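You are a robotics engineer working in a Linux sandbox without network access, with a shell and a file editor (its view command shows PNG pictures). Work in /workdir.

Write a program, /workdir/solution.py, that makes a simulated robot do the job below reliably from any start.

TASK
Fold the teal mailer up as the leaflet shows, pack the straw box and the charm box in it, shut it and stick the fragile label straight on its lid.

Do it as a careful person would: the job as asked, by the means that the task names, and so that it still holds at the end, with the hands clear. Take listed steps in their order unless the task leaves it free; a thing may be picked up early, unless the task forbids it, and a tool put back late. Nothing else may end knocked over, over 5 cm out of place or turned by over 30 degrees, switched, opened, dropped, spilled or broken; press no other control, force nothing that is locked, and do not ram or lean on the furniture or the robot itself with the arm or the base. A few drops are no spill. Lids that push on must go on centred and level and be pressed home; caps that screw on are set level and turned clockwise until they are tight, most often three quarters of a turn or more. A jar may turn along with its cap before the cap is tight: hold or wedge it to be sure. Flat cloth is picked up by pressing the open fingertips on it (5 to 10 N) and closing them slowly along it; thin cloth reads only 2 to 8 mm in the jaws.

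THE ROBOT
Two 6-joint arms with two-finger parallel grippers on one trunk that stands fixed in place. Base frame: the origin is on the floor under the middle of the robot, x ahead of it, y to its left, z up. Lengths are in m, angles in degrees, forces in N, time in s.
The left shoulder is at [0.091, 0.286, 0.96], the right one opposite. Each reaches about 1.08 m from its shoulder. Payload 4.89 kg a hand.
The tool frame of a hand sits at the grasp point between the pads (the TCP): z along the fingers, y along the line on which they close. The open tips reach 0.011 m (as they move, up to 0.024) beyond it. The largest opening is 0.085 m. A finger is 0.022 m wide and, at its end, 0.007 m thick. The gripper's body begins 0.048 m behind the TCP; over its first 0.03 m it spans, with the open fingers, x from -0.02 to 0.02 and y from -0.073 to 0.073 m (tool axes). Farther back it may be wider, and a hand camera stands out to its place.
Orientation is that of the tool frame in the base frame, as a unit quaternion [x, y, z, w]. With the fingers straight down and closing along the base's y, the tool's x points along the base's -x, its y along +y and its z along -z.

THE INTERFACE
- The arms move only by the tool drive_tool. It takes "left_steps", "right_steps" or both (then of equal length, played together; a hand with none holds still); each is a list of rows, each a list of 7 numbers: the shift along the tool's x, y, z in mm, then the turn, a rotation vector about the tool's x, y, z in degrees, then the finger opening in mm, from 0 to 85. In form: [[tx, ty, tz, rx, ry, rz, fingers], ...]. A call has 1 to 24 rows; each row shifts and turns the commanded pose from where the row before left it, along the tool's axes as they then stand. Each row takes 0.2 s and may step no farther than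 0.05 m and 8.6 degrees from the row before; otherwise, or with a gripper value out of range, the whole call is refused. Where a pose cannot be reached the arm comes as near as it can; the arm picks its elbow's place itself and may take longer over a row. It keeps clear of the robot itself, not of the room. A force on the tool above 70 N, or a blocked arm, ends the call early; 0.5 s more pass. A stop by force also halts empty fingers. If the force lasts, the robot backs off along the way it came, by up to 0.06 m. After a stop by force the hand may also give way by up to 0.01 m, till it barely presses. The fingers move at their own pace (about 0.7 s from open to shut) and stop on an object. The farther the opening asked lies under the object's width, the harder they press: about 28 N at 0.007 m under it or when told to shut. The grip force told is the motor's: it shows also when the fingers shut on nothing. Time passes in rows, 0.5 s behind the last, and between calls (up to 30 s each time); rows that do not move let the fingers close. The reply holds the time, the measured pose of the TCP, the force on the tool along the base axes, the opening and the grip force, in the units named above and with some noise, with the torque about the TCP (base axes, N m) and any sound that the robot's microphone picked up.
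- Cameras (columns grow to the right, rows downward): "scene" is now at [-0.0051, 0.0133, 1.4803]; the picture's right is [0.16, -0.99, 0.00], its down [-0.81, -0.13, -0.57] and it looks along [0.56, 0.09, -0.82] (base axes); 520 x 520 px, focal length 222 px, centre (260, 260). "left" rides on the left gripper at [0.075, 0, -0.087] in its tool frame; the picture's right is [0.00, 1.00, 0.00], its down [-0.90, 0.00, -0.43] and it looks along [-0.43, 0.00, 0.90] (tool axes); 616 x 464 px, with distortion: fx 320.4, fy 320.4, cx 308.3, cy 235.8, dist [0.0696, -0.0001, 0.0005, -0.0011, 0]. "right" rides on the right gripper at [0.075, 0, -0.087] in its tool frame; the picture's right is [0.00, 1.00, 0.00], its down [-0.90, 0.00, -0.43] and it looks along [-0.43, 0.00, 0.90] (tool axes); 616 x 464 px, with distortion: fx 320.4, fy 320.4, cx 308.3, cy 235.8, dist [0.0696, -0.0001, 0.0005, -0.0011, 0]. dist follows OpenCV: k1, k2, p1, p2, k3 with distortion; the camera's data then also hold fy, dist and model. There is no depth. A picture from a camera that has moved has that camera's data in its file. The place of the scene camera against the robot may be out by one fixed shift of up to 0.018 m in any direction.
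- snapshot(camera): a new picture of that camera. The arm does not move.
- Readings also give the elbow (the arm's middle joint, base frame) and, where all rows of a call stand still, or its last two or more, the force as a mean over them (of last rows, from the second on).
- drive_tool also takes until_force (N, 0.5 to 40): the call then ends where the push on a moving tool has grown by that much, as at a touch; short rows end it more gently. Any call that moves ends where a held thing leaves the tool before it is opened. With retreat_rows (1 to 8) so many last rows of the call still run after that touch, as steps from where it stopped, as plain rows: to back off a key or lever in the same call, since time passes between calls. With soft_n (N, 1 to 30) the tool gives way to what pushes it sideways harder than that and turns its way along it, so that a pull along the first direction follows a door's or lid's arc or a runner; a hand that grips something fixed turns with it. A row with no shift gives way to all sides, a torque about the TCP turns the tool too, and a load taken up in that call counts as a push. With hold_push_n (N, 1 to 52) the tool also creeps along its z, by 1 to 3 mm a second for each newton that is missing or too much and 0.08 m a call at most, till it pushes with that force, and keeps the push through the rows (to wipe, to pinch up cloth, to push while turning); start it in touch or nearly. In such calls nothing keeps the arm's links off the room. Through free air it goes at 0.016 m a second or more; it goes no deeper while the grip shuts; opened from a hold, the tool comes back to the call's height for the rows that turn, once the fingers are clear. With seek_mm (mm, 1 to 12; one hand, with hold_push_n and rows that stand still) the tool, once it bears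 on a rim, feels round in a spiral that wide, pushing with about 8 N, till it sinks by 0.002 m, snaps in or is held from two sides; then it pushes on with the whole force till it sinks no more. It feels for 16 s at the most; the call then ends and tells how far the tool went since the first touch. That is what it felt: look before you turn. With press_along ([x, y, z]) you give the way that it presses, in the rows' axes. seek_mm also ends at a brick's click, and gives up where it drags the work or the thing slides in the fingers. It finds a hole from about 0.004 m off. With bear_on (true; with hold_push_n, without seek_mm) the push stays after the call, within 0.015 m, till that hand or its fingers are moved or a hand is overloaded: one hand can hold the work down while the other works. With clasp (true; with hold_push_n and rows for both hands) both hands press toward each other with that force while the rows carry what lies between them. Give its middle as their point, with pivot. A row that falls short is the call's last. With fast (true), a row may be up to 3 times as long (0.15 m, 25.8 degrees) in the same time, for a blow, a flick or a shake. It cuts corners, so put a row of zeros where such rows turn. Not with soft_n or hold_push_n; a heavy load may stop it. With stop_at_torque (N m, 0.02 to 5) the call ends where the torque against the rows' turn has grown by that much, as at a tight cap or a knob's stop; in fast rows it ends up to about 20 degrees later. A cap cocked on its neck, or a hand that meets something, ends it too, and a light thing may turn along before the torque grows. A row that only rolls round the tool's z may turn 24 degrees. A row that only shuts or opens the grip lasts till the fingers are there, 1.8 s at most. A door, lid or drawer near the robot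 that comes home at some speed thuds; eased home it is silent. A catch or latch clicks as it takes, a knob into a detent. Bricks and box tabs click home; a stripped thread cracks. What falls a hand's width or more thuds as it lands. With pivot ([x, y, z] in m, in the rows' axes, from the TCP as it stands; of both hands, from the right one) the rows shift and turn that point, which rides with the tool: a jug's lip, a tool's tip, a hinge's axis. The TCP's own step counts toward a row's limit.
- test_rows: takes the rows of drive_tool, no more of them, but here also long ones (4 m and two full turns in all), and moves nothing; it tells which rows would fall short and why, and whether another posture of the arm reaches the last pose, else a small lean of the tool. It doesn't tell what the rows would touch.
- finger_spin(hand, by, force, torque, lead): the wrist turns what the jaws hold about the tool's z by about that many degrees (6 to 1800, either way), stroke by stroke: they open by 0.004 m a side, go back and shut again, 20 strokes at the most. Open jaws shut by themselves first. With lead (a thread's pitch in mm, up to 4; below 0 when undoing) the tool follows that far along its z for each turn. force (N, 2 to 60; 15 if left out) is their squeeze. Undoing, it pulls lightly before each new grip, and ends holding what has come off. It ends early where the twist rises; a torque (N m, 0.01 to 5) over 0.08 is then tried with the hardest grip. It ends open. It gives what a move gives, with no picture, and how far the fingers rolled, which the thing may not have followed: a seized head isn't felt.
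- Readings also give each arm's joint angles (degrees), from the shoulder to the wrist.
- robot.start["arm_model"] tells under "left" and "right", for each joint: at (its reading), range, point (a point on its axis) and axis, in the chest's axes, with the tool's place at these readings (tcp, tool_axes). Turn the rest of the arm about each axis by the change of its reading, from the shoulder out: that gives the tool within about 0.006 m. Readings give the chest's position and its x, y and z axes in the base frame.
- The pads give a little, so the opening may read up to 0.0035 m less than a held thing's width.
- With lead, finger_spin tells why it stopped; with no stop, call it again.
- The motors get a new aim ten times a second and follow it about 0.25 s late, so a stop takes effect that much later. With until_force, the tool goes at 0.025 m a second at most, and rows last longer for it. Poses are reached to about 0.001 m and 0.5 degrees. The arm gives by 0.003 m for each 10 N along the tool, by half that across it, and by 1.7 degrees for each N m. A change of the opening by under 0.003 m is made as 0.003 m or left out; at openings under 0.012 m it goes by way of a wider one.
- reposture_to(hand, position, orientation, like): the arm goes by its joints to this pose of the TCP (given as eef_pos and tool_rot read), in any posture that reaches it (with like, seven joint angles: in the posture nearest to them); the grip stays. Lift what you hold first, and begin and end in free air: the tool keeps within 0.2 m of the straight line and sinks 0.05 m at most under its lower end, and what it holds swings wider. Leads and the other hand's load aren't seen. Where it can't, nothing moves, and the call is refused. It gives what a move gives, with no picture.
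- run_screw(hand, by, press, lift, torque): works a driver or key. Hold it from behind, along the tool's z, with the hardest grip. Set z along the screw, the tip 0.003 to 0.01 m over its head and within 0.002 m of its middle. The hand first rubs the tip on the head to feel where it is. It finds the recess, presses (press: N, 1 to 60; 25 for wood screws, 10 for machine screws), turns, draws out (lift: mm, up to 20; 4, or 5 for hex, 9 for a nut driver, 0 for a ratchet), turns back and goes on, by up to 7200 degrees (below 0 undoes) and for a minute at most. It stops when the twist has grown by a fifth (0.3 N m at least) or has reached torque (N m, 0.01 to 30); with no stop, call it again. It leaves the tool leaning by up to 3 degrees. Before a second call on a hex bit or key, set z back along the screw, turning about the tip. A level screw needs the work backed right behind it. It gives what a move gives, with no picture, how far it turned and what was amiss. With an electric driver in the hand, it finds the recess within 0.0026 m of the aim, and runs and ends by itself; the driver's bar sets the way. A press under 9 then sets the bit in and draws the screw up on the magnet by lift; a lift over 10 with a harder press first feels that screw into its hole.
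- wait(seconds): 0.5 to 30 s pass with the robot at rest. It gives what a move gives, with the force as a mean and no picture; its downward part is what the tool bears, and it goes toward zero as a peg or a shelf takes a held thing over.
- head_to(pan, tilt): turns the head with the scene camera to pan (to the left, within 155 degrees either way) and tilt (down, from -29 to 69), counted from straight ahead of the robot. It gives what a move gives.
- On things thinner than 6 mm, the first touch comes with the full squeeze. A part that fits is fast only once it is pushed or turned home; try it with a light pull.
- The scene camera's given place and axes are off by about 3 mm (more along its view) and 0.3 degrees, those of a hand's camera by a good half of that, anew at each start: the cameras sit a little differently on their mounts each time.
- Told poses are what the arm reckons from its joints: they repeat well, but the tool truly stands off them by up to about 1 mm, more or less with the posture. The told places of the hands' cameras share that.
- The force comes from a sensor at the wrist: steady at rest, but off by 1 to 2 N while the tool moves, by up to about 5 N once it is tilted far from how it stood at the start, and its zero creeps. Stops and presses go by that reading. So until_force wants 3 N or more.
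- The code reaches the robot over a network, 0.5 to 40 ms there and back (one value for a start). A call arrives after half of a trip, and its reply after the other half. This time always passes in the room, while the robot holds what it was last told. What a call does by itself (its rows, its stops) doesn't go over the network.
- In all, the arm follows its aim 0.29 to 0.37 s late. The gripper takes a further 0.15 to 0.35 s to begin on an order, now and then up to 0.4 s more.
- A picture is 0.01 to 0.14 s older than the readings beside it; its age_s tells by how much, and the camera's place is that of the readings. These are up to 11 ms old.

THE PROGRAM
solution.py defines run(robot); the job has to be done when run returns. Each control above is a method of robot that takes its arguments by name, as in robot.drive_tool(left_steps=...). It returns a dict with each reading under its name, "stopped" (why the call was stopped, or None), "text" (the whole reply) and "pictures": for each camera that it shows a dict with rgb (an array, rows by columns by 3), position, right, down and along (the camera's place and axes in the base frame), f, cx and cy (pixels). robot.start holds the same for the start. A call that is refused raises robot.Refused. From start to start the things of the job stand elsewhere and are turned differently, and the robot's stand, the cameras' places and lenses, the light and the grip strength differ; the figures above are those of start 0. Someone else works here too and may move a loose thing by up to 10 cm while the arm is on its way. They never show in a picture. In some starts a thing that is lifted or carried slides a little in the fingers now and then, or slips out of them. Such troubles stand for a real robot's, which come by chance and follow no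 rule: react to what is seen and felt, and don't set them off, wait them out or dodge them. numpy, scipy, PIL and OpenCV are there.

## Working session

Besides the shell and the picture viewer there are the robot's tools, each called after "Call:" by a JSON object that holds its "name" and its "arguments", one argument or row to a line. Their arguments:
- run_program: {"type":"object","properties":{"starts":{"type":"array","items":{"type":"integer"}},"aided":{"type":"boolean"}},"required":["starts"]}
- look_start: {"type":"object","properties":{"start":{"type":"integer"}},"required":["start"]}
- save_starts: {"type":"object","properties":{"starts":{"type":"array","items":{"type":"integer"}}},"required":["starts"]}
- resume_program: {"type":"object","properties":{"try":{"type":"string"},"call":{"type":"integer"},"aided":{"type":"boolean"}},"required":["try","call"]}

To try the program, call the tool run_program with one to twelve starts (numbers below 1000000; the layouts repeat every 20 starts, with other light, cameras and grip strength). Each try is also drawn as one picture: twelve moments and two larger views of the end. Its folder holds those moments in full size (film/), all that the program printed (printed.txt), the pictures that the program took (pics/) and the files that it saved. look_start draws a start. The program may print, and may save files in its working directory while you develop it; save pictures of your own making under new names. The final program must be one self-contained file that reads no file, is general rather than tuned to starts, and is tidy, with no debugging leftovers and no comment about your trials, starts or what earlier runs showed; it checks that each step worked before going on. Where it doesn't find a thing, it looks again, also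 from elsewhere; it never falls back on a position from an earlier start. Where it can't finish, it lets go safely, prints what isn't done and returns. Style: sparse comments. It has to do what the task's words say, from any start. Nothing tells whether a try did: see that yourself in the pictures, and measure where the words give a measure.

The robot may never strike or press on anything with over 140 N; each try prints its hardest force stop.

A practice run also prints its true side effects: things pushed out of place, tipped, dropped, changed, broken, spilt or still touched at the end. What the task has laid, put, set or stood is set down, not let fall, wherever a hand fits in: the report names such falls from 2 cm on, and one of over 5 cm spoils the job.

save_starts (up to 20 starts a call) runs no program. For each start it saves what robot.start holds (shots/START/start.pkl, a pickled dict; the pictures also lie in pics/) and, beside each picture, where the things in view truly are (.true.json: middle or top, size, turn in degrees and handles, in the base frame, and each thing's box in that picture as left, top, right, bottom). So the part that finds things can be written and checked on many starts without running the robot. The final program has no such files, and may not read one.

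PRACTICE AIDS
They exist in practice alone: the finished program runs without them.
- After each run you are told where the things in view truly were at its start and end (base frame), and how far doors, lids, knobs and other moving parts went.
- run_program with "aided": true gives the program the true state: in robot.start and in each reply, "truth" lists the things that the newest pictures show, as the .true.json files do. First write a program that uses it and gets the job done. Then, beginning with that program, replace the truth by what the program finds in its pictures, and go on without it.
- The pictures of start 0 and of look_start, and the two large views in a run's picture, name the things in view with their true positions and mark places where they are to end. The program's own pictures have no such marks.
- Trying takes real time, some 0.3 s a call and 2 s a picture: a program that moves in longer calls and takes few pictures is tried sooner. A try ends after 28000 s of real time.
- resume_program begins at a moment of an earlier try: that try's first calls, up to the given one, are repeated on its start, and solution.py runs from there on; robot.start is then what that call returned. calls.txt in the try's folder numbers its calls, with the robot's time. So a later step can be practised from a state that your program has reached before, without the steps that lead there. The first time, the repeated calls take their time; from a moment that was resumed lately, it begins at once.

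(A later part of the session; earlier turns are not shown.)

```bash
cd /workdir && sed -n 1,420p solution.py
```

```text
"""Folds the teal mailer, packs both boxes, shuts it and labels it. Lengths are in mm, angles in degrees."""
import re
from functools import partial

import cv2
import numpy as np
from scipy import ndimage
from scipy.optimize import least_squares
from scipy.spatial.transform import Rotation

HANDS = ("left", "right")
SIGN = {"left": -1, "right": 1}
OTHER = {"left": "right", "right": "left"}
X, Y, Z = np.eye(3)


class Failed(Exception):
    pass


def vec(*values):
    return np.array(values, float)


def unit(v):
    return np.asarray(v, float) / np.linalg.norm(v)


def sin(angle):
    return np.sin(np.radians(angle))


def cos(angle):
    return np.cos(np.radians(angle))


def wrap(angle, period=360):
    return (angle + period / 2) % period - period / 2


def turn(axis, angle):
    return Rotation.from_rotvec(unit(axis) * angle, degrees=True).as_matrix()


def tool(right=0, front=0, roll=0):
    """Tool axes in a work frame: fingers down, camera in front, then rolled, and leaning right and to the front."""
    upright = np.column_stack([-Y, -X, -Z])
    lean = Rotation.from_rotvec([front, right, 0], degrees=True).as_matrix()
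    return lean @ turn(Z, roll) @ upright


def tip_length(opening):
    """How far the fingertips reach beyond the TCP."""
    return np.sqrt(57.5 ** 2 - (opening / 2 - 5.7) ** 2) - 33


class Frame:
    """Work frame on the table: x to the right and y away from the robot when yaw is -90."""

    def __init__(self, origin, yaw, tilt=(0, 0)):
        self.origin, self.yaw, self.tilt = vec(*origin), float(yaw), vec(*tilt)
        self.axes = turn(Z, yaw) @ Rotation.from_rotvec([*tilt, 0], degrees=True).as_matrix()

    def world(self, point):
        return self.origin + np.asarray(point, float) @ self.axes.T

    def local(self, point):
        return (np.asarray(point, float) - self.origin) @ self.axes

    def pose(self, point, axes, opening=0, contact=(0, 0, 0)):
        """Hand pose that puts `contact` (tool axes, from between the fingertips) on `point`."""
        rot = self.axes @ axes
        return self.world(point) - rot @ (vec(*contact) + tip_length(opening) * Z), rot, opening


class Rig:
    """Keeps the commanded poses and turns waypoints into rows."""

    def __init__(self, robot):
        self.robot = robot
        self.reply = robot.start
        self.short = False
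        self.clicks = 0
        self.aim = {h: (*self.pose(h), min(85.0, self.opening(h))) for h in HANDS}

    def pose(self, hand):
        place, quaternion = self.reply[hand + "_eef_pos"], self.reply[hand + "_tool_rot"]
        return 1000 * vec(*place), Rotation.from_quat(quaternion).as_matrix()

    def opening(self, hand):
        return 1000 * self.reply[hand + "_gripper_width"]

    def force(self, hand):
        return vec(*self.reply[hand + "_ft_force"])

    def squeeze(self, hand):
        return self.reply[hand + "_gripper_force"]

    def tip(self, hand):
        place, rot = self.pose(hand)
        return place + rot[:, 2] * tip_length(self.opening(hand))

    def _note(self, reply):
        self.reply = reply
        self.clicks += sum(line.count("click") for line in reply["text"].splitlines() if line.startswith("heard"))

    def wait(self, seconds=0.5):
        self._note(self.robot.wait(seconds=seconds))

    def picture(self, camera):
        return self.robot.snapshot(camera=camera)["pictures"][camera]

    def _steps(self, paths, step, twist):
        steps = {h: [self.aim[h]] for h in paths}
        for legs in zip(*paths.values()):
            spans, count = {}, 1
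            for hand, (place, rot, opening) in zip(paths, legs):
                start, start_rot, _ = steps[hand][-1]
                swing = Rotation.from_matrix(start_rot.T @ rot).as_rotvec()
                spans[hand] = start, start_rot, place - start, swing, opening
                count = max(count, np.linalg.norm(place - start) / step, np.degrees(np.linalg.norm(swing)) / twist)
            count = int(np.ceil(count - 1e-6))
            for hand, (start, start_rot, shift, swing, opening) in spans.items():
                for part in np.arange(1, count + 1) / count:
                    rot = start_rot @ Rotation.from_rotvec(swing * part).as_matrix()
                    steps[hand].append((start + shift * part, rot, opening))
        return steps

    @staticmethod
    def _rows(steps):
        return [[*map(float, ra.T @ (pb - pa)), *map(float, Rotation.from_matrix(ra.T @ rb).as_rotvec(degrees=True)),
                 float(opening)] for (pa, ra, _), (pb, rb, opening) in zip(steps, steps[1:])]

    def move(self, paths, step=40, twist=8, carrying=False, **options):
        """Drives each hand through its pose or list of poses; tells whether the way was gone to its end."""
        paths = {h: p if isinstance(p, list) else [p] for h, p in paths.items()}
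        steps = self._steps(paths, step, twist)
        count = len(next(iter(steps.values()))) - 1
        for first in range(0, count, 24):
            part = {h: s[first:first + 25] for h, s in steps.items()}
            self._note(self.robot.drive_tool(**{h + "_steps": self._rows(s) for h, s in part.items()}, **options))
            self.aim.update({h: s[-1] for h, s in part.items()})
            stopped, meant = self.reply["stopped"], dict(self.aim)
            short = [h for h in paths if h + " hand out of reach" in self.reply["text"]]
            self.settle(*(HANDS if stopped else paths if "hold_push_n" in options else short))
            self.short = bool(short)
            if stopped and "held thing left" in stopped and not carrying and not short:
                # card that gives way between the jaws reads like a lost load
                done = min(count, first + int(re.search(r"row (\d+)", stopped).group(1)))
                rest = {h: steps[h][done:] if h in steps else [meant[h]] * (count + 1 - done) for h in HANDS}
                return self.move(rest, step, twist, **options)
            if stopped or short:
                return False
        return True

    def settle(self, *hands):
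        for hand in hands:
            self.aim[hand] = (*self.pose(hand), self.aim[hand][2])

    def astray(self, hand):
        (place, rot), aim = self.pose(hand), self.aim[hand]
        return np.linalg.norm(place - aim[0]) > 1.3 or Rotation.from_matrix(rot.T @ aim[1]).magnitude() > 0.012

    def resync(self, hands):
        """Takes up where free hands stand, as a stop under load leaves their commanded pose uncertain."""
        if any(map(self.astray, hands)):
            self.wait()
            self.settle(*filter(self.astray, hands))

    def shifted(self, hand, shift, opening=None):
        place, rot, now = self.aim[hand]
        return place + shift, rot, now if opening is None else opening

    def grip(self, hand, opening):
        self.move({hand: self.shifted(hand, 0 * Z, opening)})


CARD = 3.0
FINGER = np.array([(x, y * half, -back) for back, half in [(0, 3.8), *((b, 7.5) for b in range(2, 40))]
                   for x in (-11, 11) for y in (-1, 1)])


def mirrored(outline):
    return [*outline, *((-x, y) for x, y in reversed(outline))]


def blank():
    """Panels of the flat mailer: parent, a point on the crease, the way the panel lies from it, and its outline."""
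    panels = {"floor": (None, (0, 0), Y, mirrored([(108.3, -66.5), (108.3, 66.5)])),
              "front": ("floor", (0, -66.5), -Y, mirrored([(11, -131.5), (104.8, -131.5), (104.8, -66.5)])),
              "back": ("floor", (0, 66.5), Y, mirrored([(104.8, 66.5), (104.8, 131.5)])),
              "lid": ("back", (0, 131.5), Y, mirrored([(97.3, 131.5), (97.3, 261.2)])),
              "tuck": ("lid", (0, 261.2), Y, mirrored([(93, 261.2), (93, 300), (87, 314), (73, 320)]))}
    for side in HANDS:
        g = SIGN[side]
        flaps = {"outer": ("floor", 108.3, [(108.3, -68), (173.3, -68), (173.3, 68), (108.3, 68)]),
                 "top": (side + " outer", 173.3, [(173.3, -68), (180, -68), (180, 68), (173.3, 68)]),
                 "inner": (side + " top", 180, [(180, -63), (243.5, -61), (243.5, 61), (180, 63)]),
                 "wing": ("lid", 97.3, [(97.3, 133), (112, 137), (126, 147), (141, 164), (154, 187), (154, 235),
                                        (97.3, 255.5)])}
        for wall, end in (("front", -1), ("back", 1)):
            ear = [(104.8, 69), (168, 69), (168, 113), (143, 127), (104.8, 130)]
            flaps[wall + " ear"] = (wall, 104.8, [(x, end * y) for x, y in ear])
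        for name, (parent, crease, outline) in flaps.items():
            panels[side + " " + name] = (parent, (g * crease, 0), g * X, [(g * x, y) for x, y in outline])
    return panels


PANELS = blank()


def spread(angles):
    """For each panel, the turn and shift that take its flat points (z from mid-card) into the mailer's frame."""
    placed = {None: (np.eye(3), CARD / 2 * Z)}
    for name, (parent, crease, out, _) in PANELS.items():
        rot, shift = placed[parent]
        fold, pivot = turn(np.cross(out, Z), angles.get(name, 0)), vec(*crease, 0)
        placed[name] = rot @ fold, shift + rot @ (pivot - fold @ pivot)
    return placed


class Crease:
    """A fold line and the panel beyond it, which lies along `out` when flat and folds toward `up`."""

    def __init__(self, base, out, reach, half, up=Z):
        self.base, self.out, self.up, self.reach, self.half = vec(*base), out, up, reach, half
        self.along = np.cross(up, out)
        self.along *= np.sign(self.along @ (1, 1, 9))

    def axes(self, angle):
        return np.array([self.out * cos(angle) + self.up * sin(angle), self.along,
                         self.up * cos(angle) - self.out * sin(angle)])

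    def behind(self, angle, radius, offset, axes, gap=0):
        """Where the shut fingertips stand when they touch the panel's outer face at that fold angle."""
        panel = self.axes(angle)
        points = FINGER @ axes.T @ panel.T + (radius, offset, 0)
        under = (points[:, 0] <= self.reach) & (np.abs(points[:, 1]) <= self.half)
        height = points[under, 2].max() if under.any() else 0
        return self.base + vec(radius, offset, -CARD / 2 - gap - height) @ panel


def corners(xs, ys, zs):
    return np.array([(x, y, z) for x in xs for y in ys for z in zs], float)


def hand_parts(opening):
    """Convex pieces of a hand, in tool axes from between the fingertips."""
    parts = [corners((-56, 42), (-45, 45), (-100, -300)), corners((-22, 22), (-40, 40), (-58, -100)),
             corners((40, 102), (-20, 20), (-104, -142))]
    for g in (-1, 1):
        pad = corners((-12, 12), (g * opening / 2, g * (opening / 2 + 9)), (1, -24))
        joint = corners((-15, 15), (g * opening / 2.5, g * (opening * 0.62 + 23)), (-42,))
        parts += [np.r_[pad, joint], np.r_[joint, corners((-16, 16), (0, g * (64 + opening / 7)), (-84, -98))]]
    return parts


class Camera:
    """What is learnt of a camera: its shift and turn from the told place, and its colour cast."""

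    def __init__(self, on_hand):
        self.mount, self.cast, self.greys = np.zeros(6), np.ones(3, np.float32), 2000
        self.slack = [1.5] * 3 + [0.15] * 3 if on_hand else [10] * 3 + [0.3] * 3
        self.noise = 1.3 if on_hand else 3.5

    def balanced(self, rgb):
        top = rgb.max(2)
        grey = rgb[(rgb.min(2) > 0.72 * top) & (top > 60) & (top < 240)]
        if len(grey) > self.greys:
            self.cast, self.greys = np.median(grey / grey.mean(1, keepdims=True), axis=0), len(grey)
        return rgb / self.cast


class View:
    """One picture, undistorted and white-balanced, with the hands masked out."""

    def __init__(self, picture, camera, hands):
        self.camera = camera
        self.told = 1000 * vec(*picture["position"]), np.column_stack([picture[k] for k in ("right", "down", "along")])
        self.focal, self.centre = vec(picture["f"], picture.get("fy", picture["f"])), vec(picture["cx"], picture["cy"])
        lens = np.array([[self.focal[0], 0, self.centre[0]], [0, self.focal[1], self.centre[1]], [0, 0, 1]])
        framed = np.dstack([picture["rgb"], np.full(picture["rgb"].shape[:2], 255)]).astype(np.float32)
        framed = cv2.undistort(framed, lens, vec(*picture.get("dist", [0] * 5)))
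        rgb = camera.balanced(cv2.GaussianBlur(framed[..., :3], (0, 0), 0.7))
        self.rgb, self.hsv = rgb, cv2.cvtColor(rgb / 255, cv2.COLOR_RGB2HSV)
        self.chroma = np.maximum(rgb[..., 1:].min(2) - rgb[..., 0], 0)
        self.teal = np.float32((self.chroma > 0.27 * (rgb[..., 1] + 8)) & (np.abs(self.hsv[..., 0] - 182) < 14))
        blind = (framed[..., 3] < 250).astype(np.uint8)
        for tip, rot, opening in hands:
            for part in hand_parts(opening):
                points = tip + part @ rot.T
                if self.local(points)[:, 2].min() > 5:
                    outline = cv2.convexHull(self.project(points).astype(np.int32))
                    cv2.fillConvexPoly(blind, outline, 1)
        self.clear = 1 - cv2.dilate(blind, np.ones((5, 5), np.uint8)).astype(np.float32)

    def eye(self):
        (place, axes), mount = self.told, self.camera.mount
        return place + axes @ mount[:3], axes @ Rotation.from_rotvec(mount[3:], degrees=True).as_matrix()

    def local(self, points):
        place, axes = self.eye()
        return (points - place) @ axes

    def project(self, points):
        local = self.local(points)
        return local[..., :2] / np.maximum(local[..., 2:], 1) * self.focal + self.centre

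    def rays(self, pixels):
        flat = (pixels - self.centre) / self.focal
        return np.concatenate([flat, np.ones_like(flat[..., :1])], -1) @ self.eye()[1].T

    def onto(self, pixels, height):
        """Where these pixels lie on the level plane at that height."""
        place, rays = self.eye()[0], self.rays(pixels)
        return place + rays * (height - place[2]) / np.minimum(rays[..., 2:], -0.05)

    @staticmethod
    def sample(image, pixels):
        return cv2.remap(image, pixels.astype(np.float32), None, cv2.INTER_LINEAR)

    def plan(self, image, xs, ys, height):
        """The image as seen from straight above, for things at that height; rows follow xs, columns ys."""
        return self.sample(image, self.project(np.dstack(np.meshgrid(xs, ys, [height], indexing="ij"))))

    def scale(self, points):
        return self.focal[0] / np.maximum(self.local(points)[:, 2], 30)

    def nearest_steps(self, points, pixels, normals, reach):
        """Where teal ends along each normal, within `reach` mm: pixels off, whether it does, and pixels searched."""
        spans = np.minimum(np.hypot(2, reach * self.scale(points)), 40)
        offsets = np.arange(-int(spans.max()) - 3, int(spans.max()) + 4)
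        line = pixels[:, None] + offsets[:, None] * normals[:, None]
        chroma, teal, clear = (self.sample(image, line) for image in (self.chroma, self.teal, self.clear))
        slope = (chroma[:, :-4] + chroma[:, 1:-3] - chroma[:, 3:-1] - chroma[:, 4:]) / 2
        strength = (slope / np.maximum(chroma[:, :-4], 12) * teal[:, :-4] * clear[:, 4:])[:, 1:-1]
        away = np.abs(offsets[3:-3]) / spans[:, None]
        rows, best = np.arange(len(pixels)), np.argmax(strength * (1 - 0.4 * away) - 9 * (away > 1), 1)
        before, at, after = (slope[rows, best + k] for k in range(3))
        fine = np.clip((before - after) / np.minimum(2 * (before + after - 2 * at), -1e-3), -1, 1)
        return offsets[3:-3][best] + fine, strength[rows, best] > 0.3, spans


def card_model():
    """For each panel its bounding planes with their colours, and points along its rim with the way out."""
    solids, rim = [], []
    for index, (name, (parent, crease, out, outline)) in enumerate(PANELS.items()):
        creases = [(c, o) for n, (p, c, o, _) in PANELS.items() if p and name in (n, p)]
        points = np.array([vec(*p, 0) for p in outline])
        planes = [(*Z, CARD / 2, True), (*-Z, CARD / 2, True)]
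        for a, b in zip(points, np.roll(points, -1, 0)):
            normal = np.cross(unit(b - a), Z)
            normal *= np.sign(normal @ (a - points.mean(0)))
            creased = any(abs((a - vec(*c, 0)) @ o) + abs((b - a) @ o) < 0.1 for c, o in creases)
            planes.append((*normal, normal @ a, creased))
            count = int(np.linalg.norm(b - a) / 7)
            rim += [(index, *(a + (b - a) * (k + 0.5) / count), *unit(b - a), *normal) for k in range(count)]
        solids.append(np.array(planes, float))
    rim = np.array(rim)
    return solids, rim[:, 0].astype(int), rim[:, 1:4], rim[:, 4:7], rim[:, 7:]


SOLIDS, RIM_PANEL, RIM_POINT, RIM_ALONG, RIM_OUT = card_model()
NAMES = list(PANELS)


def lineage(name):
    return [name, *lineage(PANELS[name][0])] if name else []


CARRIES = np.array([[joint in lineage(name) for joint in NAMES] for name in NAMES])


class Card:
    """The mailer as it stands: the frame of its floor and the angle of each fold."""

    def __init__(self, frame, angles):
        self.frame, self.angles = frame, dict(angles)
        placed = spread(angles)
        self.rots = np.array([frame.axes @ placed[name][0] for name in NAMES])
        self.shifts = np.array([frame.world(placed[name][1]) for name in NAMES])

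    def outlines(self):
        return [np.array([(*p, 0) for p in PANELS[name][3]]) @ rot.T + shift
                for name, rot, shift in zip(NAMES, self.rots, self.shifts)]

    def cast(self, eye, rays):
        """Depth at which each ray meets the card, and whether it meets teal there rather than a cut edge."""
        depth, teal = np.full(len(rays), np.inf), np.zeros(len(rays), bool)
        for planes, rot, shift in zip(SOLIDS, self.rots, self.shifts):
            normals = planes[:, :3] @ rot.T
            slopes = rays @ normals.T + 1e-12
            meets = (planes[:, 3] - normals @ (eye - shift)) / slopes
            entries = np.where(slopes < 0, meets, -np.inf)
            entry = entries.max(1)
            hit = (entry < np.where(slopes > 0, meets, np.inf).min(1)) & (entry < depth) & (entry > 0)
            depth[hit], teal[hit] = entry[hit], planes[entries[hit].argmax(1), 4]
        return depth, teal

    def edges(self, view):
        """Rim points at which the view should show teal ending: panel, point, pixel, and the way out in the picture."""
        panels, eye, rots = RIM_PANEL, view.eye()[0], self.rots[RIM_PANEL]
        points, along, out = (np.einsum("nij,nj->ni", rots, v) for v in (RIM_POINT, RIM_ALONG, RIM_OUT))
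        points = points + self.shifts[panels]
        points += CARD / 2 * rots[:, :, 2] * np.sign(np.sum((eye - points) * rots[:, :, 2], 1, keepdims=True))
        pixels = view.project(points)
        normals = (view.project(points + along) - pixels) @ [[0, 1], [-1, 0]]
        normals *= np.sign(np.sum(normals * (view.project(points + out) - pixels), 1, keepdims=True))
        normals /= np.linalg.norm(normals, axis=1, keepdims=True) + 1e-9
        clear = view.sample(view.clear, pixels[None])[0] > 0.99
        panels, points, pixels, normals = (v[clear] for v in (panels, points, pixels, normals))
        depth, teal = self.cast(eye, view.rays(np.r_[pixels - 2 * normals, pixels + 1.5 * normals]))
        nearer = view.local(points)[:, 2] - depth.reshape(2, -1)
        inside, outside = teal.reshape(2, -1)
        keep = inside & ~outside & (nearer.max(0, initial=-np.inf) < 8 + 0.03 * view.local(points)[:, 2])
        return panels[keep], points[keep], pixels[keep], normals[keep]

    def support(self, views):
        """For each rim point that should show, whether it does."""
        shown = [np.zeros(0, bool)]
```

Call:
{"name": "run_program", "arguments": {
  "starts": [126,127,128,129,130,131,132,133,134,135,136,137]
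}}

```text
start 126: the program ran to its end; ended at 696 s after 337 calls; force stops 0; side effects: none; picture: runs/100_start126/film.png
truly, at the start (base frame, m): teal mailer middle [0.547, -0.01, 0.741], turned -60.0 degrees; straw box middle [0.523, 0.354, 0.749], turned -92.0 degrees; teal mailer inside top [0.55, -0.008, 0.743], turned -60.0 degrees; charm box middle [0.628, 0.352, 0.75], turned -81.0 degrees; fragile label middle [0.578, -0.358, 0.815], turned -76.0 degrees; teal mailer right front ear middle [0.529, -0.176, 0.741], turned to -0.0 degrees (shut 90.0, open 0.0); teal mailer right outer wall middle [0.617, -0.132, 0.741], turned to 0.0 degrees (shut 90.0, open 0.0); teal mailer right wall top middle [0.635, -0.163, 0.741], turned to 0.0 degrees (shut 90.0, open 0.0); teal mailer front wall middle [0.461, -0.059, 0.741], turned to 0.0 degrees (shut 90.0, open 0.0); teal mailer right inner wall middle [0.652, -0.194, 0.741], turned to 0.0 degrees (shut 90.0, open 0.0); teal mailer right back ear middle [0.699, -0.078, 0.741], turned to 0.0 degrees (shut 90.0, open 0.0); teal t-shirt middle [0.753, 0.539, 0.772], its own corners (two of the hem, then the upper outer ends) [[0.674, 0.535, 0.741], [0.746, 0.543, 0.741], [0.802, 0.441, 0.741], [0.698, 0.616, 0.741]], the middle of its top edge [0.837, 0.516, 0.745], 20% lying open; teal mailer back wall middle [0.633, 0.04, 0.741], turned to -0.0 degrees (shut 90.0, open 0.0); teal mailer left lid wing middle [0.658, 0.194, 0.741], turned to 0.0 degrees (shut 90.0, open 0.0); label feeder middle [0.615, -0.349, 0.777], turned -76.0 degrees; teal mailer left back ear middle [0.564, 0.156, 0.741], turned to 0.0 degrees (shut 90.0, open 0.0)
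truly, at the end (base frame, m): fragile label middle [0.463, -0.001, 0.806], turned -89.0 degrees; teal mailer right wall top middle [0.467, -0.087, 0.806], turned to 93.3 degrees (shut 90.0, open 0.0); teal mailer left wall top middle [0.459, 0.123, 0.806], turned to 92.4 degrees (shut 90.0, open 0.0); teal mailer right outer wall middle [0.467, -0.09, 0.774], turned to 89.6 degrees (shut 90.0, open 0.0); teal mailer left outer wall middle [0.459, 0.127, 0.774], turned to 89.6 degrees (shut 90.0, open 0.0); teal mailer right lid wing middle [0.467, -0.075, 0.78], turned to 99.1 degrees (shut 90.0, open 0.0); teal mailer left lid wing middle [0.46, 0.111, 0.78], turned to 99.7 degrees (shut 90.0, open 0.0); teal mailer right inner wall middle [0.467, -0.083, 0.774], turned to 86.1 degrees (shut 90.0, open 0.0); teal mailer left inner wall middle [0.459, 0.12, 0.774], turned to 87.0 degrees (shut 90.0, open 0.0); teal mailer lid middle [0.464, 0.018, 0.804], turned to 91.5 degrees (shut 90.0, open 0.0); teal mailer front wall middle [0.396, 0.016, 0.774], turned to 89.4 degrees (shut 90.0, open 0.0); teal mailer tuck flap middle [0.399, 0.016, 0.773], turned to 88.1 degrees (shut 90.0, open 0.0); teal mailer back wall middle [0.529, 0.021, 0.774], turned to 90.6 degrees (shut 90.0, open 0.0); label feeder middle [0.615, -0.349, 0.777], turned -76.0 degrees
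truly, parts that move: teal mailer right front ear turns from 90 (shut) to 0 (open) degrees: -0 at the start, -8.5 to 162.6 on the way, 89.6 at the end; teal mailer right outer wall turns from 90 (shut) to 0 (open) degrees: 0 at the start, -0.1 to 90.5 on the way, 89.6 at the end; teal mailer right wall top turns from 90 (shut) to 0 (open) degrees: 0 at the start, -0.3 to 98.8 on the way, 93.3 at the end; teal mailer front wall turns from 90 (shut) to 0 (open) degrees: 0 at the start, 0 to 139 on the way, 89.4 at the end; teal mailer right inner wall turns from 90 (shut) to 0 (open) degrees: 0 at the start, 0 to 110.1 on the way, 86.1 at the end; teal mailer right back ear turns from 90 (shut) to 0 (open) degrees: 0 at the start, -62.8 to 165.6 on the way, 89.6 at the end; teal mailer back wall turns from 90 (shut) to 0 (open) degrees: -0 at the start, -0 to 157.6 on the way, 90.6 at the end; teal mailer left lid wing turns from 90 (shut) to 0 (open) degrees: 0 at the start, 0 to 169.2 on the way, 99.7 at the end

start 127: the program ran to its end; ended at 694 s after 338 calls; force stops 0; side effects: none; picture: runs/100_start127/film.png
truly, at the start (base frame, m): teal mailer middle [0.768, -0.139, 0.741], turned -23.0 degrees; straw box middle [0.66, 0.31, 0.749], turned -90.0 degrees; teal mailer inside top [0.77, -0.135, 0.743], turned -23.0 degrees; charm box middle [0.77, 0.29, 0.75], turned -90.0 degrees; fragile label middle [0.722, -0.41, 0.815], turned -90.0 degrees; teal mailer left front ear middle [0.606, -0.177, 0.741], turned to -0.0 degrees (shut 90.0, open 0.0); teal mailer front wall middle [0.73, -0.23, 0.741], turned to 0.0 degrees (shut 90.0, open 0.0); teal mailer left outer wall middle [0.638, -0.084, 0.741], turned to 0.0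 degrees (shut 90.0, open 0.0); teal mailer left wall top middle [0.605, -0.07, 0.741], turned to 0.0 degrees (shut 90.0, open 0.0); teal mailer left inner wall middle [0.573, -0.056, 0.741], turned to 0.0 degrees (shut 90.0, open 0.0); label feeder middle [0.76, -0.41, 0.777], turned -90.0 degrees; teal mailer left lid wing middle [0.733, 0.09, 0.741], turned to 0.0 degrees (shut 90.0, open 0.0); teal mailer left back ear middle [0.682, 0.004, 0.741], turned to 0.0 degrees (shut 90.0, open 0.0); teal mailer right front ear middle [0.854, -0.282, 0.741], turned to -0.0 degrees (shut 90.0, open 0.0); teal mailer back wall middle [0.807, -0.048, 0.741], turned to -0.0 degrees (shut 90.0, open 0.0)
truly, at the end (base frame, m): fragile label middle [0.621, -0.059, 0.806], turned -86.0 degrees; teal mailer right wall top middle [0.628, -0.148, 0.806], turned to 93.2 degrees (shut 90.0, open 0.0); teal mailer left wall top middle [0.611, 0.062, 0.806], turned to 92.7 degrees (shut 90.0, open 0.0); teal mailer right outer wall middle [0.628, -0.151, 0.774], turned to 89.6 degrees (shut 90.0, open 0.0); teal mailer left outer wall middle [0.611, 0.065, 0.774], turned to 89.6 degrees (shut 90.0, open 0.0); teal mailer right lid wing middle [0.628, -0.136, 0.78], turned to 98.8 degrees (shut 90.0, open 0.0); teal mailer right inner wall middle [0.628, -0.144, 0.774], turned to 86.2 degrees (shut 90.0, open 0.0); teal mailer left lid wing middle [0.612, 0.05, 0.78], turned to 100.1 degrees (shut 90.0, open 0.0); teal mailer left inner wall middle [0.611, 0.058, 0.774], turned to 86.7 degrees (shut 90.0, open 0.0); teal mailer lid middle [0.62, -0.043, 0.804], turned to 91.5 degrees (shut 90.0, open 0.0); teal mailer front wall middle [0.553, -0.048, 0.774], turned to 89.5 degrees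 (shut 90.0, open 0.0); teal mailer tuck flap middle [0.556, -0.048, 0.773], turned to 88.1 degrees (shut 90.0, open 0.0); label feeder middle [0.76, -0.41, 0.777], turned -90.0 degrees; teal mailer back wall middle [0.685, -0.037, 0.774], turned to 90.6 degrees (shut 90.0, open 0.0)
truly, parts that move: teal mailer left front ear turns from 90 (shut) to 0 (open) degrees: -0 at the start, -11.7 to 164.8 on the way, 89.6 at the end; teal mailer front wall turns from 90 (shut) to 0 (open) degrees: 0 at the start, 0 to 140.6 on the way, 89.5 at the end; teal mailer left outer wall turns from 90 (shut) to 0 (open) degrees: 0 at the start, -0.1 to 90.6 on the way, 89.6 at the end; teal mailer left wall top turns from 90 (shut) to 0 (open) degrees: 0 at the start, 0 to 98.6 on the way, 92.7 at the end; teal mailer left inner wall turns from 90 (shut) to 0 (open) degrees: 0 at the start, 0 to 109 on the way, 86.7 at the end; teal mailer left lid wing turns from 90 (shut) to 0 (open) degrees: 0 at the start, 0 to 170 on the way, 100.1 at the end; teal mailer left back ear turns from 90 (shut) to 0 (open) degrees: 0 at the start, -56.4 to 165.1 on the way, 89.6 at the end; teal mailer right front ear turns from 90 (shut) to 0 (open) degrees: -0 at the start, -11.7 to 163 on the way, 89.6 at the end

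start 128: the program ran to its end; ended at 682 s after 335 calls; force stops 0; side effects: none; picture: runs/100_start128/film.png
truly, at the start (base frame, m): teal mailer middle [0.696, -0.021, 0.741], turned -52.0 degrees; straw box middle [0.665, 0.379, 0.749], turned -69.0 degrees; teal mailer inside top [0.699, -0.018, 0.743], turned -52.0 degrees; charm box middle [0.787, 0.348, 0.75], turned -104.0 degrees; fragile label middle [0.724, -0.361, 0.815], turned -66.0 degrees; label feeder middle [0.759, -0.346, 0.777], turned -66.0 degrees; teal mailer right front ear middle [0.702, -0.187, 0.741], turned to -0.0 degrees (shut 90.0, open 0.0); teal mailer right wall top middle [0.805, -0.16, 0.741], turned to 0.0 degrees (shut 90.0, open 0.0); teal mailer front wall middle [0.618, -0.081, 0.741], turned to 0.0 degrees (shut 90.0, open 0.0); teal mailer right outer wall middle [0.783, -0.132, 0.741], turned to 0.0 degrees (shut 90.0, open 0.0); teal mailer right inner wall middle [0.826, -0.188, 0.741], turned to 0.0 degrees (shut 90.0, open 0.0); teal mailer left lid wing middle [0.778, 0.197, 0.741], turned to 0.0 degrees (shut 90.0, open 0.0); teal mailer left back ear middle [0.69, 0.146, 0.741], turned to 0.0 degrees (shut 90.0, open 0.0); teal mailer left inner wall middle [0.566, 0.147, 0.741], turned to 0.0 degrees (shut 90.0, open 0.0); teal t-shirt middle [0.903, 0.539, 0.772], its own corners (two of the hem, then the upper outer ends) [[0.824, 0.535, 0.741], [0.896, 0.543, 0.741], [0.952, 0.441, 0.741], [0.848, 0.616, 0.741]], the middle of its top edge [0.987, 0.516, 0.745], 20% lying open; teal mailer left wall top middle [0.588, 0.119, 0.741], turned to 0.0 degrees (shut 90.0, open 0.0)
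truly, at the end (base frame, m): fragile label middle [0.621, 0.016, 0.806], turned -89.0 degrees; teal mailer right wall top middle [0.625, -0.069, 0.806], turned to 93.0 degrees (shut 90.0, open 0.0); teal mailer left wall top middle [0.618, 0.141, 0.807], turned to 84.6 degrees (shut 90.0, open 0.0); teal mailer right outer wall middle [0.625, -0.073, 0.774], turned to 89.6 degrees (shut 90.0, open 0.0); teal mailer left outer wall middle [0.618, 0.144, 0.774], turned to 89.6 degrees (shut 90.0, open 0.0); teal mailer right lid wing middle [0.625, -0.057, 0.78], turned to 98.7 degrees (shut 90.0, open 0.0); teal mailer right inner wall middle [0.625, -0.065, 0.774], turned to 86.3 degrees (shut 90.0, open 0.0); teal mailer left inner wall middle [0.618, 0.137, 0.775], turned to 94.8 degrees (shut 90.0, open 0.0); teal mailer left lid wing middle [0.619, 0.129, 0.78], turned to 99.4 degrees (shut 90.0, open 0.0); teal mailer lid middle [0.623, 0.036, 0.804], turned to 91.5 degrees (shut 90.0, open 0.0); teal mailer front wall middle [0.555, 0.034, 0.774], turned to 89.4 degrees (shut 90.0, open 0.0); teal mailer tuck flap middle [0.558, 0.034, 0.773], turned to 88.1 degrees (shut 90.0, open 0.0); teal mailer back wall middle [0.688, 0.038, 0.774], turned to 90.6 degrees (shut 90.0, open 0.0); label feeder middle [0.759, -0.346, 0.777], turned -66.0 degrees
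truly, parts that move: teal mailer right front ear turns from 90 (shut) to 0 (open) degrees: -0 at the start, -8.2 to 165.9 on the way, 89.6 at the end; teal mailer right wall top turns from 90 (shut) to 0 (open) degrees: 0 at the start, -0.2 to 98.1 on the way, 93 at the end; teal mailer front wall turns from 90 (shut) to 0 (open) degrees: 0 at the start, 0 to 138.9 on the way, 89.4 at the end; teal mailer right outer wall turns from 90 (shut) to 0 (open) degrees: 0 at the start, -0.1 to 90.5 on the way, 89.6 at the end; teal mailer right inner wall turns from 90 (shut) to 0 (open) degrees: 0 at the start, 0 to 109.1 on the way, 86.3 at the end; teal mailer left lid wing turns from 90 (shut) to 0 (open) degrees: 0 at the start, 0 to 168.9 on the way, 99.4 at the end; teal mailer left back ear turns from 90 (shut) to 0 (open) degrees: 0 at the start, -58 to 168.1 on the way, 89.6 at the end; teal mailer left inner wall turns from 90 (shut) to 0 (open) degrees: 0 at the start, 0 to 121.7 on the way, 94.8 at the end

start 129: the program ran to its end; ended at 702 s after 346 calls; force stops 0; side effects: none; picture: runs/100_start129/film.png
truly, at the start (base frame, m): teal mailer middle [0.671, 0.025, 0.741], turned -83.0 degrees; straw box middle [0.688, 0.37, 0.749], turned -77.0 degrees; teal mailer inside top [0.675, 0.026, 0.743], turned -83.0 degrees; charm box middle [0.789, 0.32, 0.75], turned -86.0 degrees; fragile label middle [0.742, -0.39, 0.815], turned -83.0 degrees; teal mailer left inner wall middle [0.646, 0.236, 0.741], turned to 0.0 degrees (shut 90.0, open 0.0); teal mailer right front ear middle [0.59, -0.12, 0.741], turned to -0.0 degrees (shut 90.0, open 0.0); teal mailer left wall top middle [0.65, 0.201, 0.741], turned to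 0.0 degrees (shut 90.0, open 0.0); teal mailer left outer wall middle [0.655, 0.165, 0.741], turned to 0.0 degrees (shut 90.0, open 0.0); teal mailer right outer wall middle [0.687, -0.115, 0.741], turned to 0.0 degrees (shut 90.0, open 0.0); teal mailer right wall top middle [0.692, -0.151, 0.741], turned to 0.0 degrees (shut 90.0, open 0.0); teal mailer right inner wall middle [0.696, -0.186, 0.741], turned to 0.0 degrees (shut 90.0, open 0.0); teal mailer left front ear middle [0.558, 0.148, 0.741], turned to -0.0 degrees (shut 90.0, open 0.0); teal mailer front wall middle [0.573, 0.014, 0.741], turned to 0.0 degrees (shut 90.0, open 0.0); teal mailer left back ear middle [0.752, 0.17, 0.741], turned to 0.0 degrees (shut 90.0, open 0.0); teal mailer right back ear middle [0.784, -0.098, 0.741], turned to 0.0 degrees (shut 90.0, open 0.0)
truly, at the end (base frame, m): fragile label middle [0.623, -0.025, 0.806], turned -87.0 degrees; teal mailer right wall top middle [0.631, -0.112, 0.806], turned to 92.9 degrees (shut 90.0, open 0.0); teal mailer left wall top middle [0.616, 0.098, 0.806], turned to 91.9 degrees (shut 90.0, open 0.0); teal mailer right outer wall middle [0.631, -0.115, 0.774], turned to 89.6 degrees (shut 90.0, open 0.0); teal mailer left outer wall middle [0.616, 0.101, 0.774], turned to 89.6 degrees (shut 90.0, open 0.0); teal mailer right lid wing middle [0.63, -0.1, 0.78], turned to 99.1 degrees (shut 90.0, open 0.0); teal mailer left lid wing middle [0.617, 0.086, 0.78], turned to 99.5 degrees (shut 90.0, open 0.0); teal mailer right inner wall middle [0.63, -0.108, 0.774], turned to 86.5 degrees (shut 90.0, open 0.0); teal mailer left inner wall middle [0.616, 0.094, 0.774], turned to 87.5 degrees (shut 90.0, open 0.0); teal mailer lid middle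 [0.624, -0.007, 0.804], turned to 91.5 degrees (shut 90.0, open 0.0); teal mailer front wall middle [0.557, -0.012, 0.774], turned to 89.4 degrees (shut 90.0, open 0.0); teal mailer tuck flap middle [0.56, -0.011, 0.773], turned to 88.1 degrees (shut 90.0, open 0.0); teal mailer back wall middle [0.689, -0.002, 0.774], turned to 90.6 degrees (shut 90.0, open 0.0); label feeder middle [0.78, -0.386, 0.777], turned -83.0 degrees
truly, parts that move: teal mailer left inner wall turns from 90 (shut) to 0 (open) degrees: 0 at the start, 0 to 110.6 on the way, 87.5 at the end; teal mailer right front ear turns from 90 (shut) to 0 (open) degrees: -0 at the start, -10.4 to 164.2 on the way, 89.6 at the end; teal mailer left wall top turns from 90 (shut) to 0 (open) degrees: 0 at the start, 0 to 98.1 on the way, 91.9 at the end; teal mailer left outer wall turns from 90 (shut) to 0 (open) degrees: 0 at the start, -0.1 to 90.6 on the way, 89.6 at the end; teal mailer right outer wall turns from 90 (shut) to 0 (open) degrees: 0 at the start, -0.1 to 90.6 on the way, 89.6 at the end; teal mailer right wall top turns from 90 (shut) to 0 (open) degrees: 0 at the start, -0.3 to 98.5 on the way, 92.9 at the end; teal mailer right inner wall turns from 90 (shut) to 0 (open) degrees: 0 at the start, 0 to 109.7 on the way, 86.5 at the end; teal mailer left front ear turns from 90 (shut) to 0 (open) degrees: -0 at the start, -10.4 to 164.6 on the way, 89.6 at the end

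start 130: the program ran to its end; ended at 685 s after 333 calls; force stops 0; side effects: none; picture: runs/100_start130/film.png
truly, at the start (base frame, m): teal mailer middle [0.615, 0.034, 0.741], turned -86.0 degrees; straw box middle [0.575, 0.396, 0.749], turned -69.0 degrees; teal mailer inside top [0.619, 0.034, 0.743], turned -86.0 degrees; charm box middle [0.681, 0.387, 0.75], turned -96.0 degrees; fragile label middle [0.612, -0.296, 0.815], turned -103.0 degrees; label feeder middle [0.649, -0.305, 0.777], turned -103.0 degrees; teal mailer right inner wall middle [0.631, -0.178, 0.741], turned to 0.0 degrees (shut 90.0, open 0.0); teal mailer right wall top middle [0.629, -0.142, 0.741], turned to 0.0 degrees (shut 90.0, open 0.0); teal t-shirt middle [0.803, 0.589, 0.772], its own corners (two of the hem, then the upper outer ends) [[0.724, 0.585, 0.741], [0.796, 0.593, 0.741], [0.852, 0.491, 0.741], [0.748, 0.666, 0.741]], the middle of its top edge [0.887, 0.566, 0.745], 20% lying open; teal mailer left inner wall middle [0.599, 0.246, 0.741], turned to 0.0 degrees (shut 90.0, open 0.0); teal mailer right front ear middle [0.528, -0.108, 0.741], turned to -0.0 degrees (shut 90.0, open 0.0); teal mailer right outer wall middle [0.626, -0.107, 0.741], turned to 0.0 degrees (shut 90.0, open 0.0); teal mailer left wall top middle [0.602, 0.21, 0.741], turned to 0.0 degrees (shut 90.0, open 0.0); teal mailer left back ear middle [0.702, 0.176, 0.741], turned to 0.0 degrees (shut 90.0, open 0.0); teal mailer right back ear middle [0.723, -0.093, 0.741], turned to 0.0 degrees (shut 90.0, open 0.0); teal mailer left outer wall middle [0.604, 0.175, 0.741], turned to 0.0 degrees (shut 90.0, open 0.0)
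truly, at the end (base frame, m): fragile label middle [0.511, 0.041, 0.806], turned -90.0 degrees; teal mailer right wall top middle [0.513, -0.046, 0.806], turned to 93.7 degrees (shut 90.0, open 0.0); teal mailer left wall top middle [0.51, 0.165, 0.806], turned to 92.7 degrees (shut 90.0, open 0.0); teal mailer right outer wall middle [0.513, -0.049, 0.774], turned to 89.6 degrees (shut 90.0, open 0.0); teal mailer left outer wall middle [0.51, 0.168, 0.774], turned to 89.6 degrees (shut 90.0, open 0.0); teal mailer right lid wing middle [0.513, -0.034, 0.78], turned to 99.0 degrees (shut 90.0, open 0.0); teal mailer right inner wall middle [0.513, -0.042, 0.774], turned to 85.6 degrees (shut 90.0, open 0.0); teal mailer left lid wing middle [0.511, 0.152, 0.78], turned to 100.2 degrees (shut 90.0, open 0.0); teal mailer left inner wall middle [0.51, 0.161, 0.774], turned to 86.7 degrees (shut 90.0, open 0.0); teal mailer lid middle [0.512, 0.06, 0.804], turned to 91.5 degrees (shut 90.0, open 0.0); teal mailer front wall middle [0.445, 0.059, 0.774], turned to 89.7 degrees (shut 90.0, open 0.0); teal mailer tuck flap middle [0.448, 0.059, 0.773], turned to 88.1 degrees (shut 90.0, open 0.0); label feeder middle [0.649, -0.305, 0.777], turned -103.0 degrees; teal mailer back wall middle [0.577, 0.06, 0.774], turned to 90.6 degrees (shut 90.0, open 0.0)
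truly, parts that move: teal mailer right inner wall turns from 90 (shut) to 0 (open) degrees: 0 at the start, 0 to 107.8 on the way, 85.6 at the end; teal mailer right wall top turns from 90 (shut) to 0 (open) degrees: 0 at the start, -0.3 to 98.2 on the way, 93.7 at the end; teal mailer left inner wall turns from 90 (shut) to 0 (open) degrees: 0 at the start, 0 to 108.6 on the way, 86.7 at the end; teal mailer right front ear turns from 90 (shut) to 0 (open) degrees: -0 at the start, -10.4 to 163.8 on the way, 89.6 at the end; teal mailer right outer wall turns from 90 (shut) to 0 (open) degrees: 0 at the start, -0.1 to 90.5 on the way, 89.6 at the end; teal mailer left wall top turns from 90 (shut) to 0 (open) degrees: 0 at the start, 0 to 98.8 on the way, 92.7 at the end; teal mailer left back ear turns from 90 (shut) to 0 (open) degrees: 0 at the start, -62.6 to 166.7 on the way, 89.6 at the end; teal mailer right back ear turns from 90 (shut) to 0 (open) degrees: 0 at the start, -62.6 to 166.4 on the way, 89.6 at the end

start 131: the program ran to its end; ended at 673 s after 332 calls; force stops 0; side effects: none; picture: runs/100_start131/film.png
truly, at the start (base frame, m): teal mailer middle [0.559, -0.088, 0.741], turned -92.0 degrees; straw box middle [0.583, 0.241, 0.749], turned -104.0 degrees; teal mailer inside top [0.563, -0.089, 0.743], turned -92.0 degrees; charm box middle [0.674, 0.22, 0.75], turned -96.0 degrees; fragile label middle [0.596, -0.451, 0.815], turned -75.0 degrees; label feeder middle [0.632, -0.441, 0.777], turned -75.0 degrees; teal mailer right back ear middle [0.651, -0.227, 0.741], turned to 0.0 degrees (shut 90.0, open 0.0); teal mailer right inner wall middle [0.55, -0.3, 0.741], turned to 0.0 degrees (shut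 90.0, open 0.0); teal mailer right wall top middle [0.551, -0.265, 0.741], turned to 0.0 degrees (shut 90.0, open 0.0); teal mailer right outer wall middle [0.553, -0.229, 0.741], turned to 0.0 degrees (shut 90.0, open 0.0); teal mailer right lid wing middle [0.751, -0.218, 0.741], turned to 0.0 degrees (shut 90.0, open 0.0); teal mailer right front ear middle [0.455, -0.219, 0.741], turned to -0.0 degrees (shut 90.0, open 0.0); teal mailer back wall middle [0.658, -0.092, 0.741], turned to -0.0 degrees (shut 90.0, open 0.0); teal mailer lid middle [0.755, -0.096, 0.741], turned to 0.0 degrees (shut 90.0, open 0.0); teal mailer left inner wall middle [0.567, 0.124, 0.741], turned to 0.0 degrees (shut 90.0, open 0.0); teal mailer left wall top middle [0.566, 0.088, 0.741], turned to 0.0 degrees (shut 90.0, open 0.0)
truly, at the end (base frame, m): fragile label middle [0.52, -0.115, 0.806], turned -88.0 degrees; teal mailer left wall top middle [0.514, 0.009, 0.806], turned to 92.5 degrees (shut 90.0, open 0.0); teal mailer right wall top middle [0.522, -0.201, 0.806], turned to 93.2 degrees (shut 90.0, open 0.0); teal mailer left outer wall middle [0.514, 0.012, 0.774], turned to 89.6 degrees (shut 90.0, open 0.0); teal mailer right outer wall middle [0.522, -0.205, 0.774], turned to 89.6 degrees (shut 90.0, open 0.0); teal mailer left lid wing middle [0.515, -0.003, 0.78], turned to 99.9 degrees (shut 90.0, open 0.0); teal mailer left inner wall middle [0.515, 0.005, 0.774], turned to 86.9 degrees (shut 90.0, open 0.0); teal mailer right lid wing middle [0.522, -0.19, 0.78], turned to 98.0 degrees (shut 90.0, open 0.0); teal mailer right inner wall middle [0.522, -0.198, 0.774], turned to 86.2 degrees (shut 90.0, open 0.0); teal mailer lid middle [0.519, -0.096, 0.804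], turned to 91.5 degrees (shut 90.0, open 0.0); label feeder middle [0.632, -0.441, 0.777], turned -75.0 degrees; teal mailer front wall middle [0.452, -0.099, 0.774], turned to 89.4 degrees (shut 90.0, open 0.0); teal mailer tuck flap middle [0.455, -0.099, 0.773], turned to 88.1 degrees (shut 90.0, open 0.0); teal mailer back wall middle [0.584, -0.094, 0.774], turned to 90.6 degrees (shut 90.0, open 0.0)
truly, parts that move: teal mailer right back ear turns from 90 (shut) to 0 (open) degrees: 0 at the start, -56.8 to 166.6 on the way, 89.6 at the end; teal mailer right inner wall turns from 90 (shut) to 0 (open) degrees: 0 at the start, 0 to 107.8 on the way, 86.2 at the end; teal mailer right wall top turns from 90 (shut) to 0 (open) degrees: 0 at the start, -0.3 to 98.7 on the way, 93.2 at the end; teal mailer right outer wall turns from 90 (shut) to 0 (open) degrees: 0 at the start, -0.1 to 90.5 on the way, 89.6 at the end; teal mailer right lid wing turns from 90 (shut) to 0 (open) degrees: 0 at the start, 0 to 166.4 on the way, 98 at the end; teal mailer right front ear turns from 90 (shut) to 0 (open) degrees: -0 at the start, -11.4 to 164.1 on the way, 89.6 at the end; teal mailer back wall turns from 90 (shut) to 0 (open) degrees: -0 at the start, -0 to 155.9 on the way, 90.6 at the end; teal mailer lid turns from 90 (shut) to 0 (open) degrees: 0 at the start, -1.3 to 91.5 on the way, 91.5 at the end

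start 132: the program ran to its end; ended at 701 s after 339 calls; force stops 0; side effects: none; picture: runs/100_start132/film.png
truly, at the start (base frame, m): teal mailer middle [0.573, -0.019, 0.741], turned -99.0 degrees; straw box middle [0.635, 0.299, 0.749], turned -102.0 degrees; teal mailer inside top [0.577, -0.019, 0.743], turned -99.0 degrees; charm box middle [0.74, 0.297, 0.75], turned -88.0 degrees; fragile label middle [0.673, -0.436, 0.815], turned -77.0 degrees; teal mailer left front ear middle [0.499, 0.13, 0.741], turned to -0.0 degrees (shut 90.0, open 0.0); teal mailer left inner wall middle [0.607, 0.191, 0.741], turned to 0.0 degrees (shut 90.0, open 0.0); teal mailer left wall top middle [0.602, 0.156, 0.741], turned to 0.0 degrees (shut 90.0, open 0.0); teal mailer left outer wall middle [0.596, 0.12, 0.741], turned to 0.0 degrees (shut 90.0, open 0.0); teal mailer right wall top middle [0.545, -0.193, 0.741], turned to 0.0 degrees (shut 90.0, open 0.0); teal mailer right inner wall middle [0.539, -0.228, 0.741], turned to 0.0 degrees (shut 90.0, open 0.0); teal mailer right outer wall middle [0.551, -0.158, 0.741], turned to 0.0 degrees (shut 90.0, open 0.0); teal mailer right back ear middle [0.648, -0.168, 0.741], turned to 0.0 degrees (shut 90.0, open 0.0); teal mailer right front ear middle [0.455, -0.136, 0.741], turned to 0.0 degrees (shut 90.0, open 0.0); teal mailer left back ear middle [0.691, 0.099, 0.741], turned to 0.0 degrees (shut 90.0, open 0.0); teal mailer front wall middle [0.476, -0.003, 0.741], turned to 0.0 degrees (shut 90.0, open 0.0)
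truly, at the end (base frame, m): fragile label middle [0.564, -0.094, 0.806], turned -89.0 degrees; teal mailer right wall top middle [0.566, -0.18, 0.806], turned to 92.8 degrees (shut 90.0, open 0.0); teal mailer left wall top middle [0.56, 0.03, 0.806], turned to 91.4 degrees (shut 90.0, open 0.0); teal mailer right outer wall middle [0.567, -0.184, 0.774], turned to 89.6 degrees (shut 90.0, open 0.0); teal mailer left outer wall middle [0.559, 0.033, 0.774], turned to 89.6 degrees (shut 90.0, open 0.0); teal mailer right lid wing middle [0.566, -0.168, 0.78], turned to 98.6 degrees (shut 90.0, open 0.0); teal mailer right inner wall middle [0.566, -0.176, 0.774], turned to 86.6 degrees (shut 90.0, open 0.0); teal mailer left lid wing middle [0.56, 0.018, 0.78], turned to 98.4 degrees (shut 90.0, open 0.0); teal mailer left inner wall middle [0.56, 0.026, 0.774], turned to 88.0 degrees (shut 90.0, open 0.0); teal mailer lid middle [0.564, -0.075, 0.804], turned to 91.5 degrees (shut 90.0, open 0.0); teal mailer front wall middle [0.496, -0.077, 0.774], turned to 89.4 degrees (shut 90.0, open 0.0); teal mailer tuck flap middle [0.499, -0.077, 0.773], turned to 88.1 degrees (shut 90.0, open 0.0); label feeder middle [0.71, -0.427, 0.777], turned -77.0 degrees; teal mailer back wall middle [0.629, -0.073, 0.774], turned to 90.6 degrees (shut 90.0, open 0.0)
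truly, parts that move: teal mailer left front ear turns from 90 (shut) to 0 (open) degrees: -0 at the start, -11 to 164.3 on the way, 89.6 at the end; teal mailer left inner wall turns from 90 (shut) to 0 (open) degrees: 0 at the start, -0.1 to 110.4 on the way, 88 at the end; teal mailer left wall top turns from 90 (shut) to 0 (open) degrees: 0 at the start, 0 to 98.7 on the way, 91.4 at the end; teal mailer left outer wall turns from 90 (shut) to 0 (open) degrees: 0 at the start, -0.1 to 90.5 on the way, 89.6 at the end; teal mailer right wall top turns from 90 (shut) to 0 (open) degrees: 0 at the start, -0.3 to 98.7 on the way, 92.8 at the end; teal mailer right inner wall turns from 90 (shut) to 0 (open) degrees: 0 at the start, 0 to 110.7 on the way, 86.6 at the end; teal mailer right outer wall turns from 90 (shut) to 0 (open) degrees: 0 at the start, -0.1 to 90.5 on the way, 89.6 at the end; teal mailer right back ear turns from 90 (shut) to 0 (open) degrees: 0 at the start, -62.5 to 165.7 on the way, 89.6 at the end

start 133: the program ran to its end; ended at 734 s after 371 calls; force stops 0; side effects: none; picture: runs/100_start133/film.png
truly, at the start (base frame, m): teal mailer middle [0.644, -0.022, 0.741], turned -159.0 degrees; straw box middle [0.623, 0.331, 0.749], turned -102.0 degrees; teal mailer inside top [0.646, -0.026, 0.743], turned -159.0 degrees; charm box middle [0.733, 0.28, 0.75], turned -75.0 degrees; fragile label middle [0.693, -0.417, 0.815], turned -81.0 degrees; teal mailer right lid wing middle [0.6, -0.25, 0.741], turned to 0.0 degrees (shut 90.0, open 0.0); teal mailer right back ear middle [0.552, -0.161, 0.741], turned to 0.0 degrees (shut 90.0, open 0.0); teal mailer back wall middle [0.679, -0.115, 0.741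], turned to -0.0 degrees (shut 90.0, open 0.0); teal mailer lid middle [0.713, -0.206, 0.741], turned to 0.0 degrees (shut 90.0, open 0.0); teal mailer front wall middle [0.61, 0.07, 0.741], turned to 0.0 degrees (shut 90.0, open 0.0); teal mailer right outer wall middle [0.512, -0.072, 0.741], turned to -0.0 degrees (shut 90.0, open 0.0); teal mailer left front ear middle [0.736, 0.117, 0.741], turned to -0.0 degrees (shut 90.0, open 0.0); teal mailer tuck flap middle [0.746, -0.294, 0.741], turned to -0.0 degrees (shut 90.0, open 0.0); teal mailer right wall top middle [0.479, -0.085, 0.741], turned to -0.0 degrees (shut 90.0, open 0.0); teal mailer right inner wall middle [0.446, -0.097, 0.741], turned to -0.0 degrees (shut 90.0, open 0.0); teal mailer left lid wing middle [0.828, -0.165, 0.741], turned to 0.0 degrees (shut 90.0, open 0.0)
truly, at the end (base frame, m): fragile label middle [0.562, -0.062, 0.806], turned -92.0 degrees; teal mailer right wall top middle [0.561, -0.149, 0.806], turned to 93.0 degrees (shut 90.0, open 0.0); teal mailer left wall top middle [0.566, 0.062, 0.807], turned to 86.9 degrees (shut 90.0, open 0.0); teal mailer right outer wall middle [0.561, -0.152, 0.774], turned to 89.6 degrees (shut 90.0, open 0.0); teal mailer left outer wall middle [0.566, 0.065, 0.774], turned to 89.6 degrees (shut 90.0, open 0.0); teal mailer right lid wing middle [0.562, -0.136, 0.78], turned to 99.2 degrees (shut 90.0, open 0.0); teal mailer right inner wall middle [0.561, -0.145, 0.774], turned to 86.3 degrees (shut 90.0, open 0.0); teal mailer left lid wing middle [0.566, 0.05, 0.78], turned to 98.8 degrees (shut 90.0, open 0.0); teal mailer left inner wall middle [0.566, 0.058, 0.775], turned to 92.5 degrees (shut 90.0, open 0.0); teal mailer lid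 middle [0.564, -0.043, 0.804], turned to 91.5 degrees (shut 90.0, open 0.0); teal mailer front wall middle [0.497, -0.042, 0.774], turned to 89.4 degrees (shut 90.0, open 0.0); teal mailer tuck flap middle [0.5, -0.042, 0.773], turned to 88.1 degrees (shut 90.0, open 0.0); teal mailer back wall middle [0.63, -0.045, 0.774], turned to 90.6 degrees (shut 90.0, open 0.0); label feeder middle [0.73, -0.411, 0.777], turned -81.0 degrees
truly, parts that move: teal mailer right lid wing turns from 90 (shut) to 0 (open) degrees: 0 at the start, 0 to 168.3 on the way, 99.2 at the end; teal mailer right back ear turns from 90 (shut) to 0 (open) degrees: 0 at the start, -59.5 to 168.5 on the way, 89.6 at the end; teal mailer back wall turns from 90 (shut) to 0 (open) degrees: -0 at the start, -0 to 156.7 on the way, 90.6 at the end; teal mailer lid turns from 90 (shut) to 0 (open) degrees: 0 at the start, -1.4 to 91.5 on the way, 91.5 at the end; teal mailer front wall turns from 90 (shut) to 0 (open) degrees: 0 at the start, 0 to 138.5 on the way, 89.4 at the end; teal mailer right outer wall turns from 90 (shut) to 0 (open) degrees: -0 at the start, -0.1 to 90.6 on the way, 89.6 at the end; teal mailer left front ear turns from 90 (shut) to 0 (open) degrees: -0 at the start, -7.4 to 164.2 on the way, 89.6 at the end; teal mailer tuck flap turns from 90 (shut) to 0 (open) degrees: -0 at the start, -0.4 to 113.5 on the way, 88.1 at the end

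start 134: the program ran to its end; ended at 732 s after 365 calls; force stops 0; side effects: none; picture: runs/100_start134/film.png
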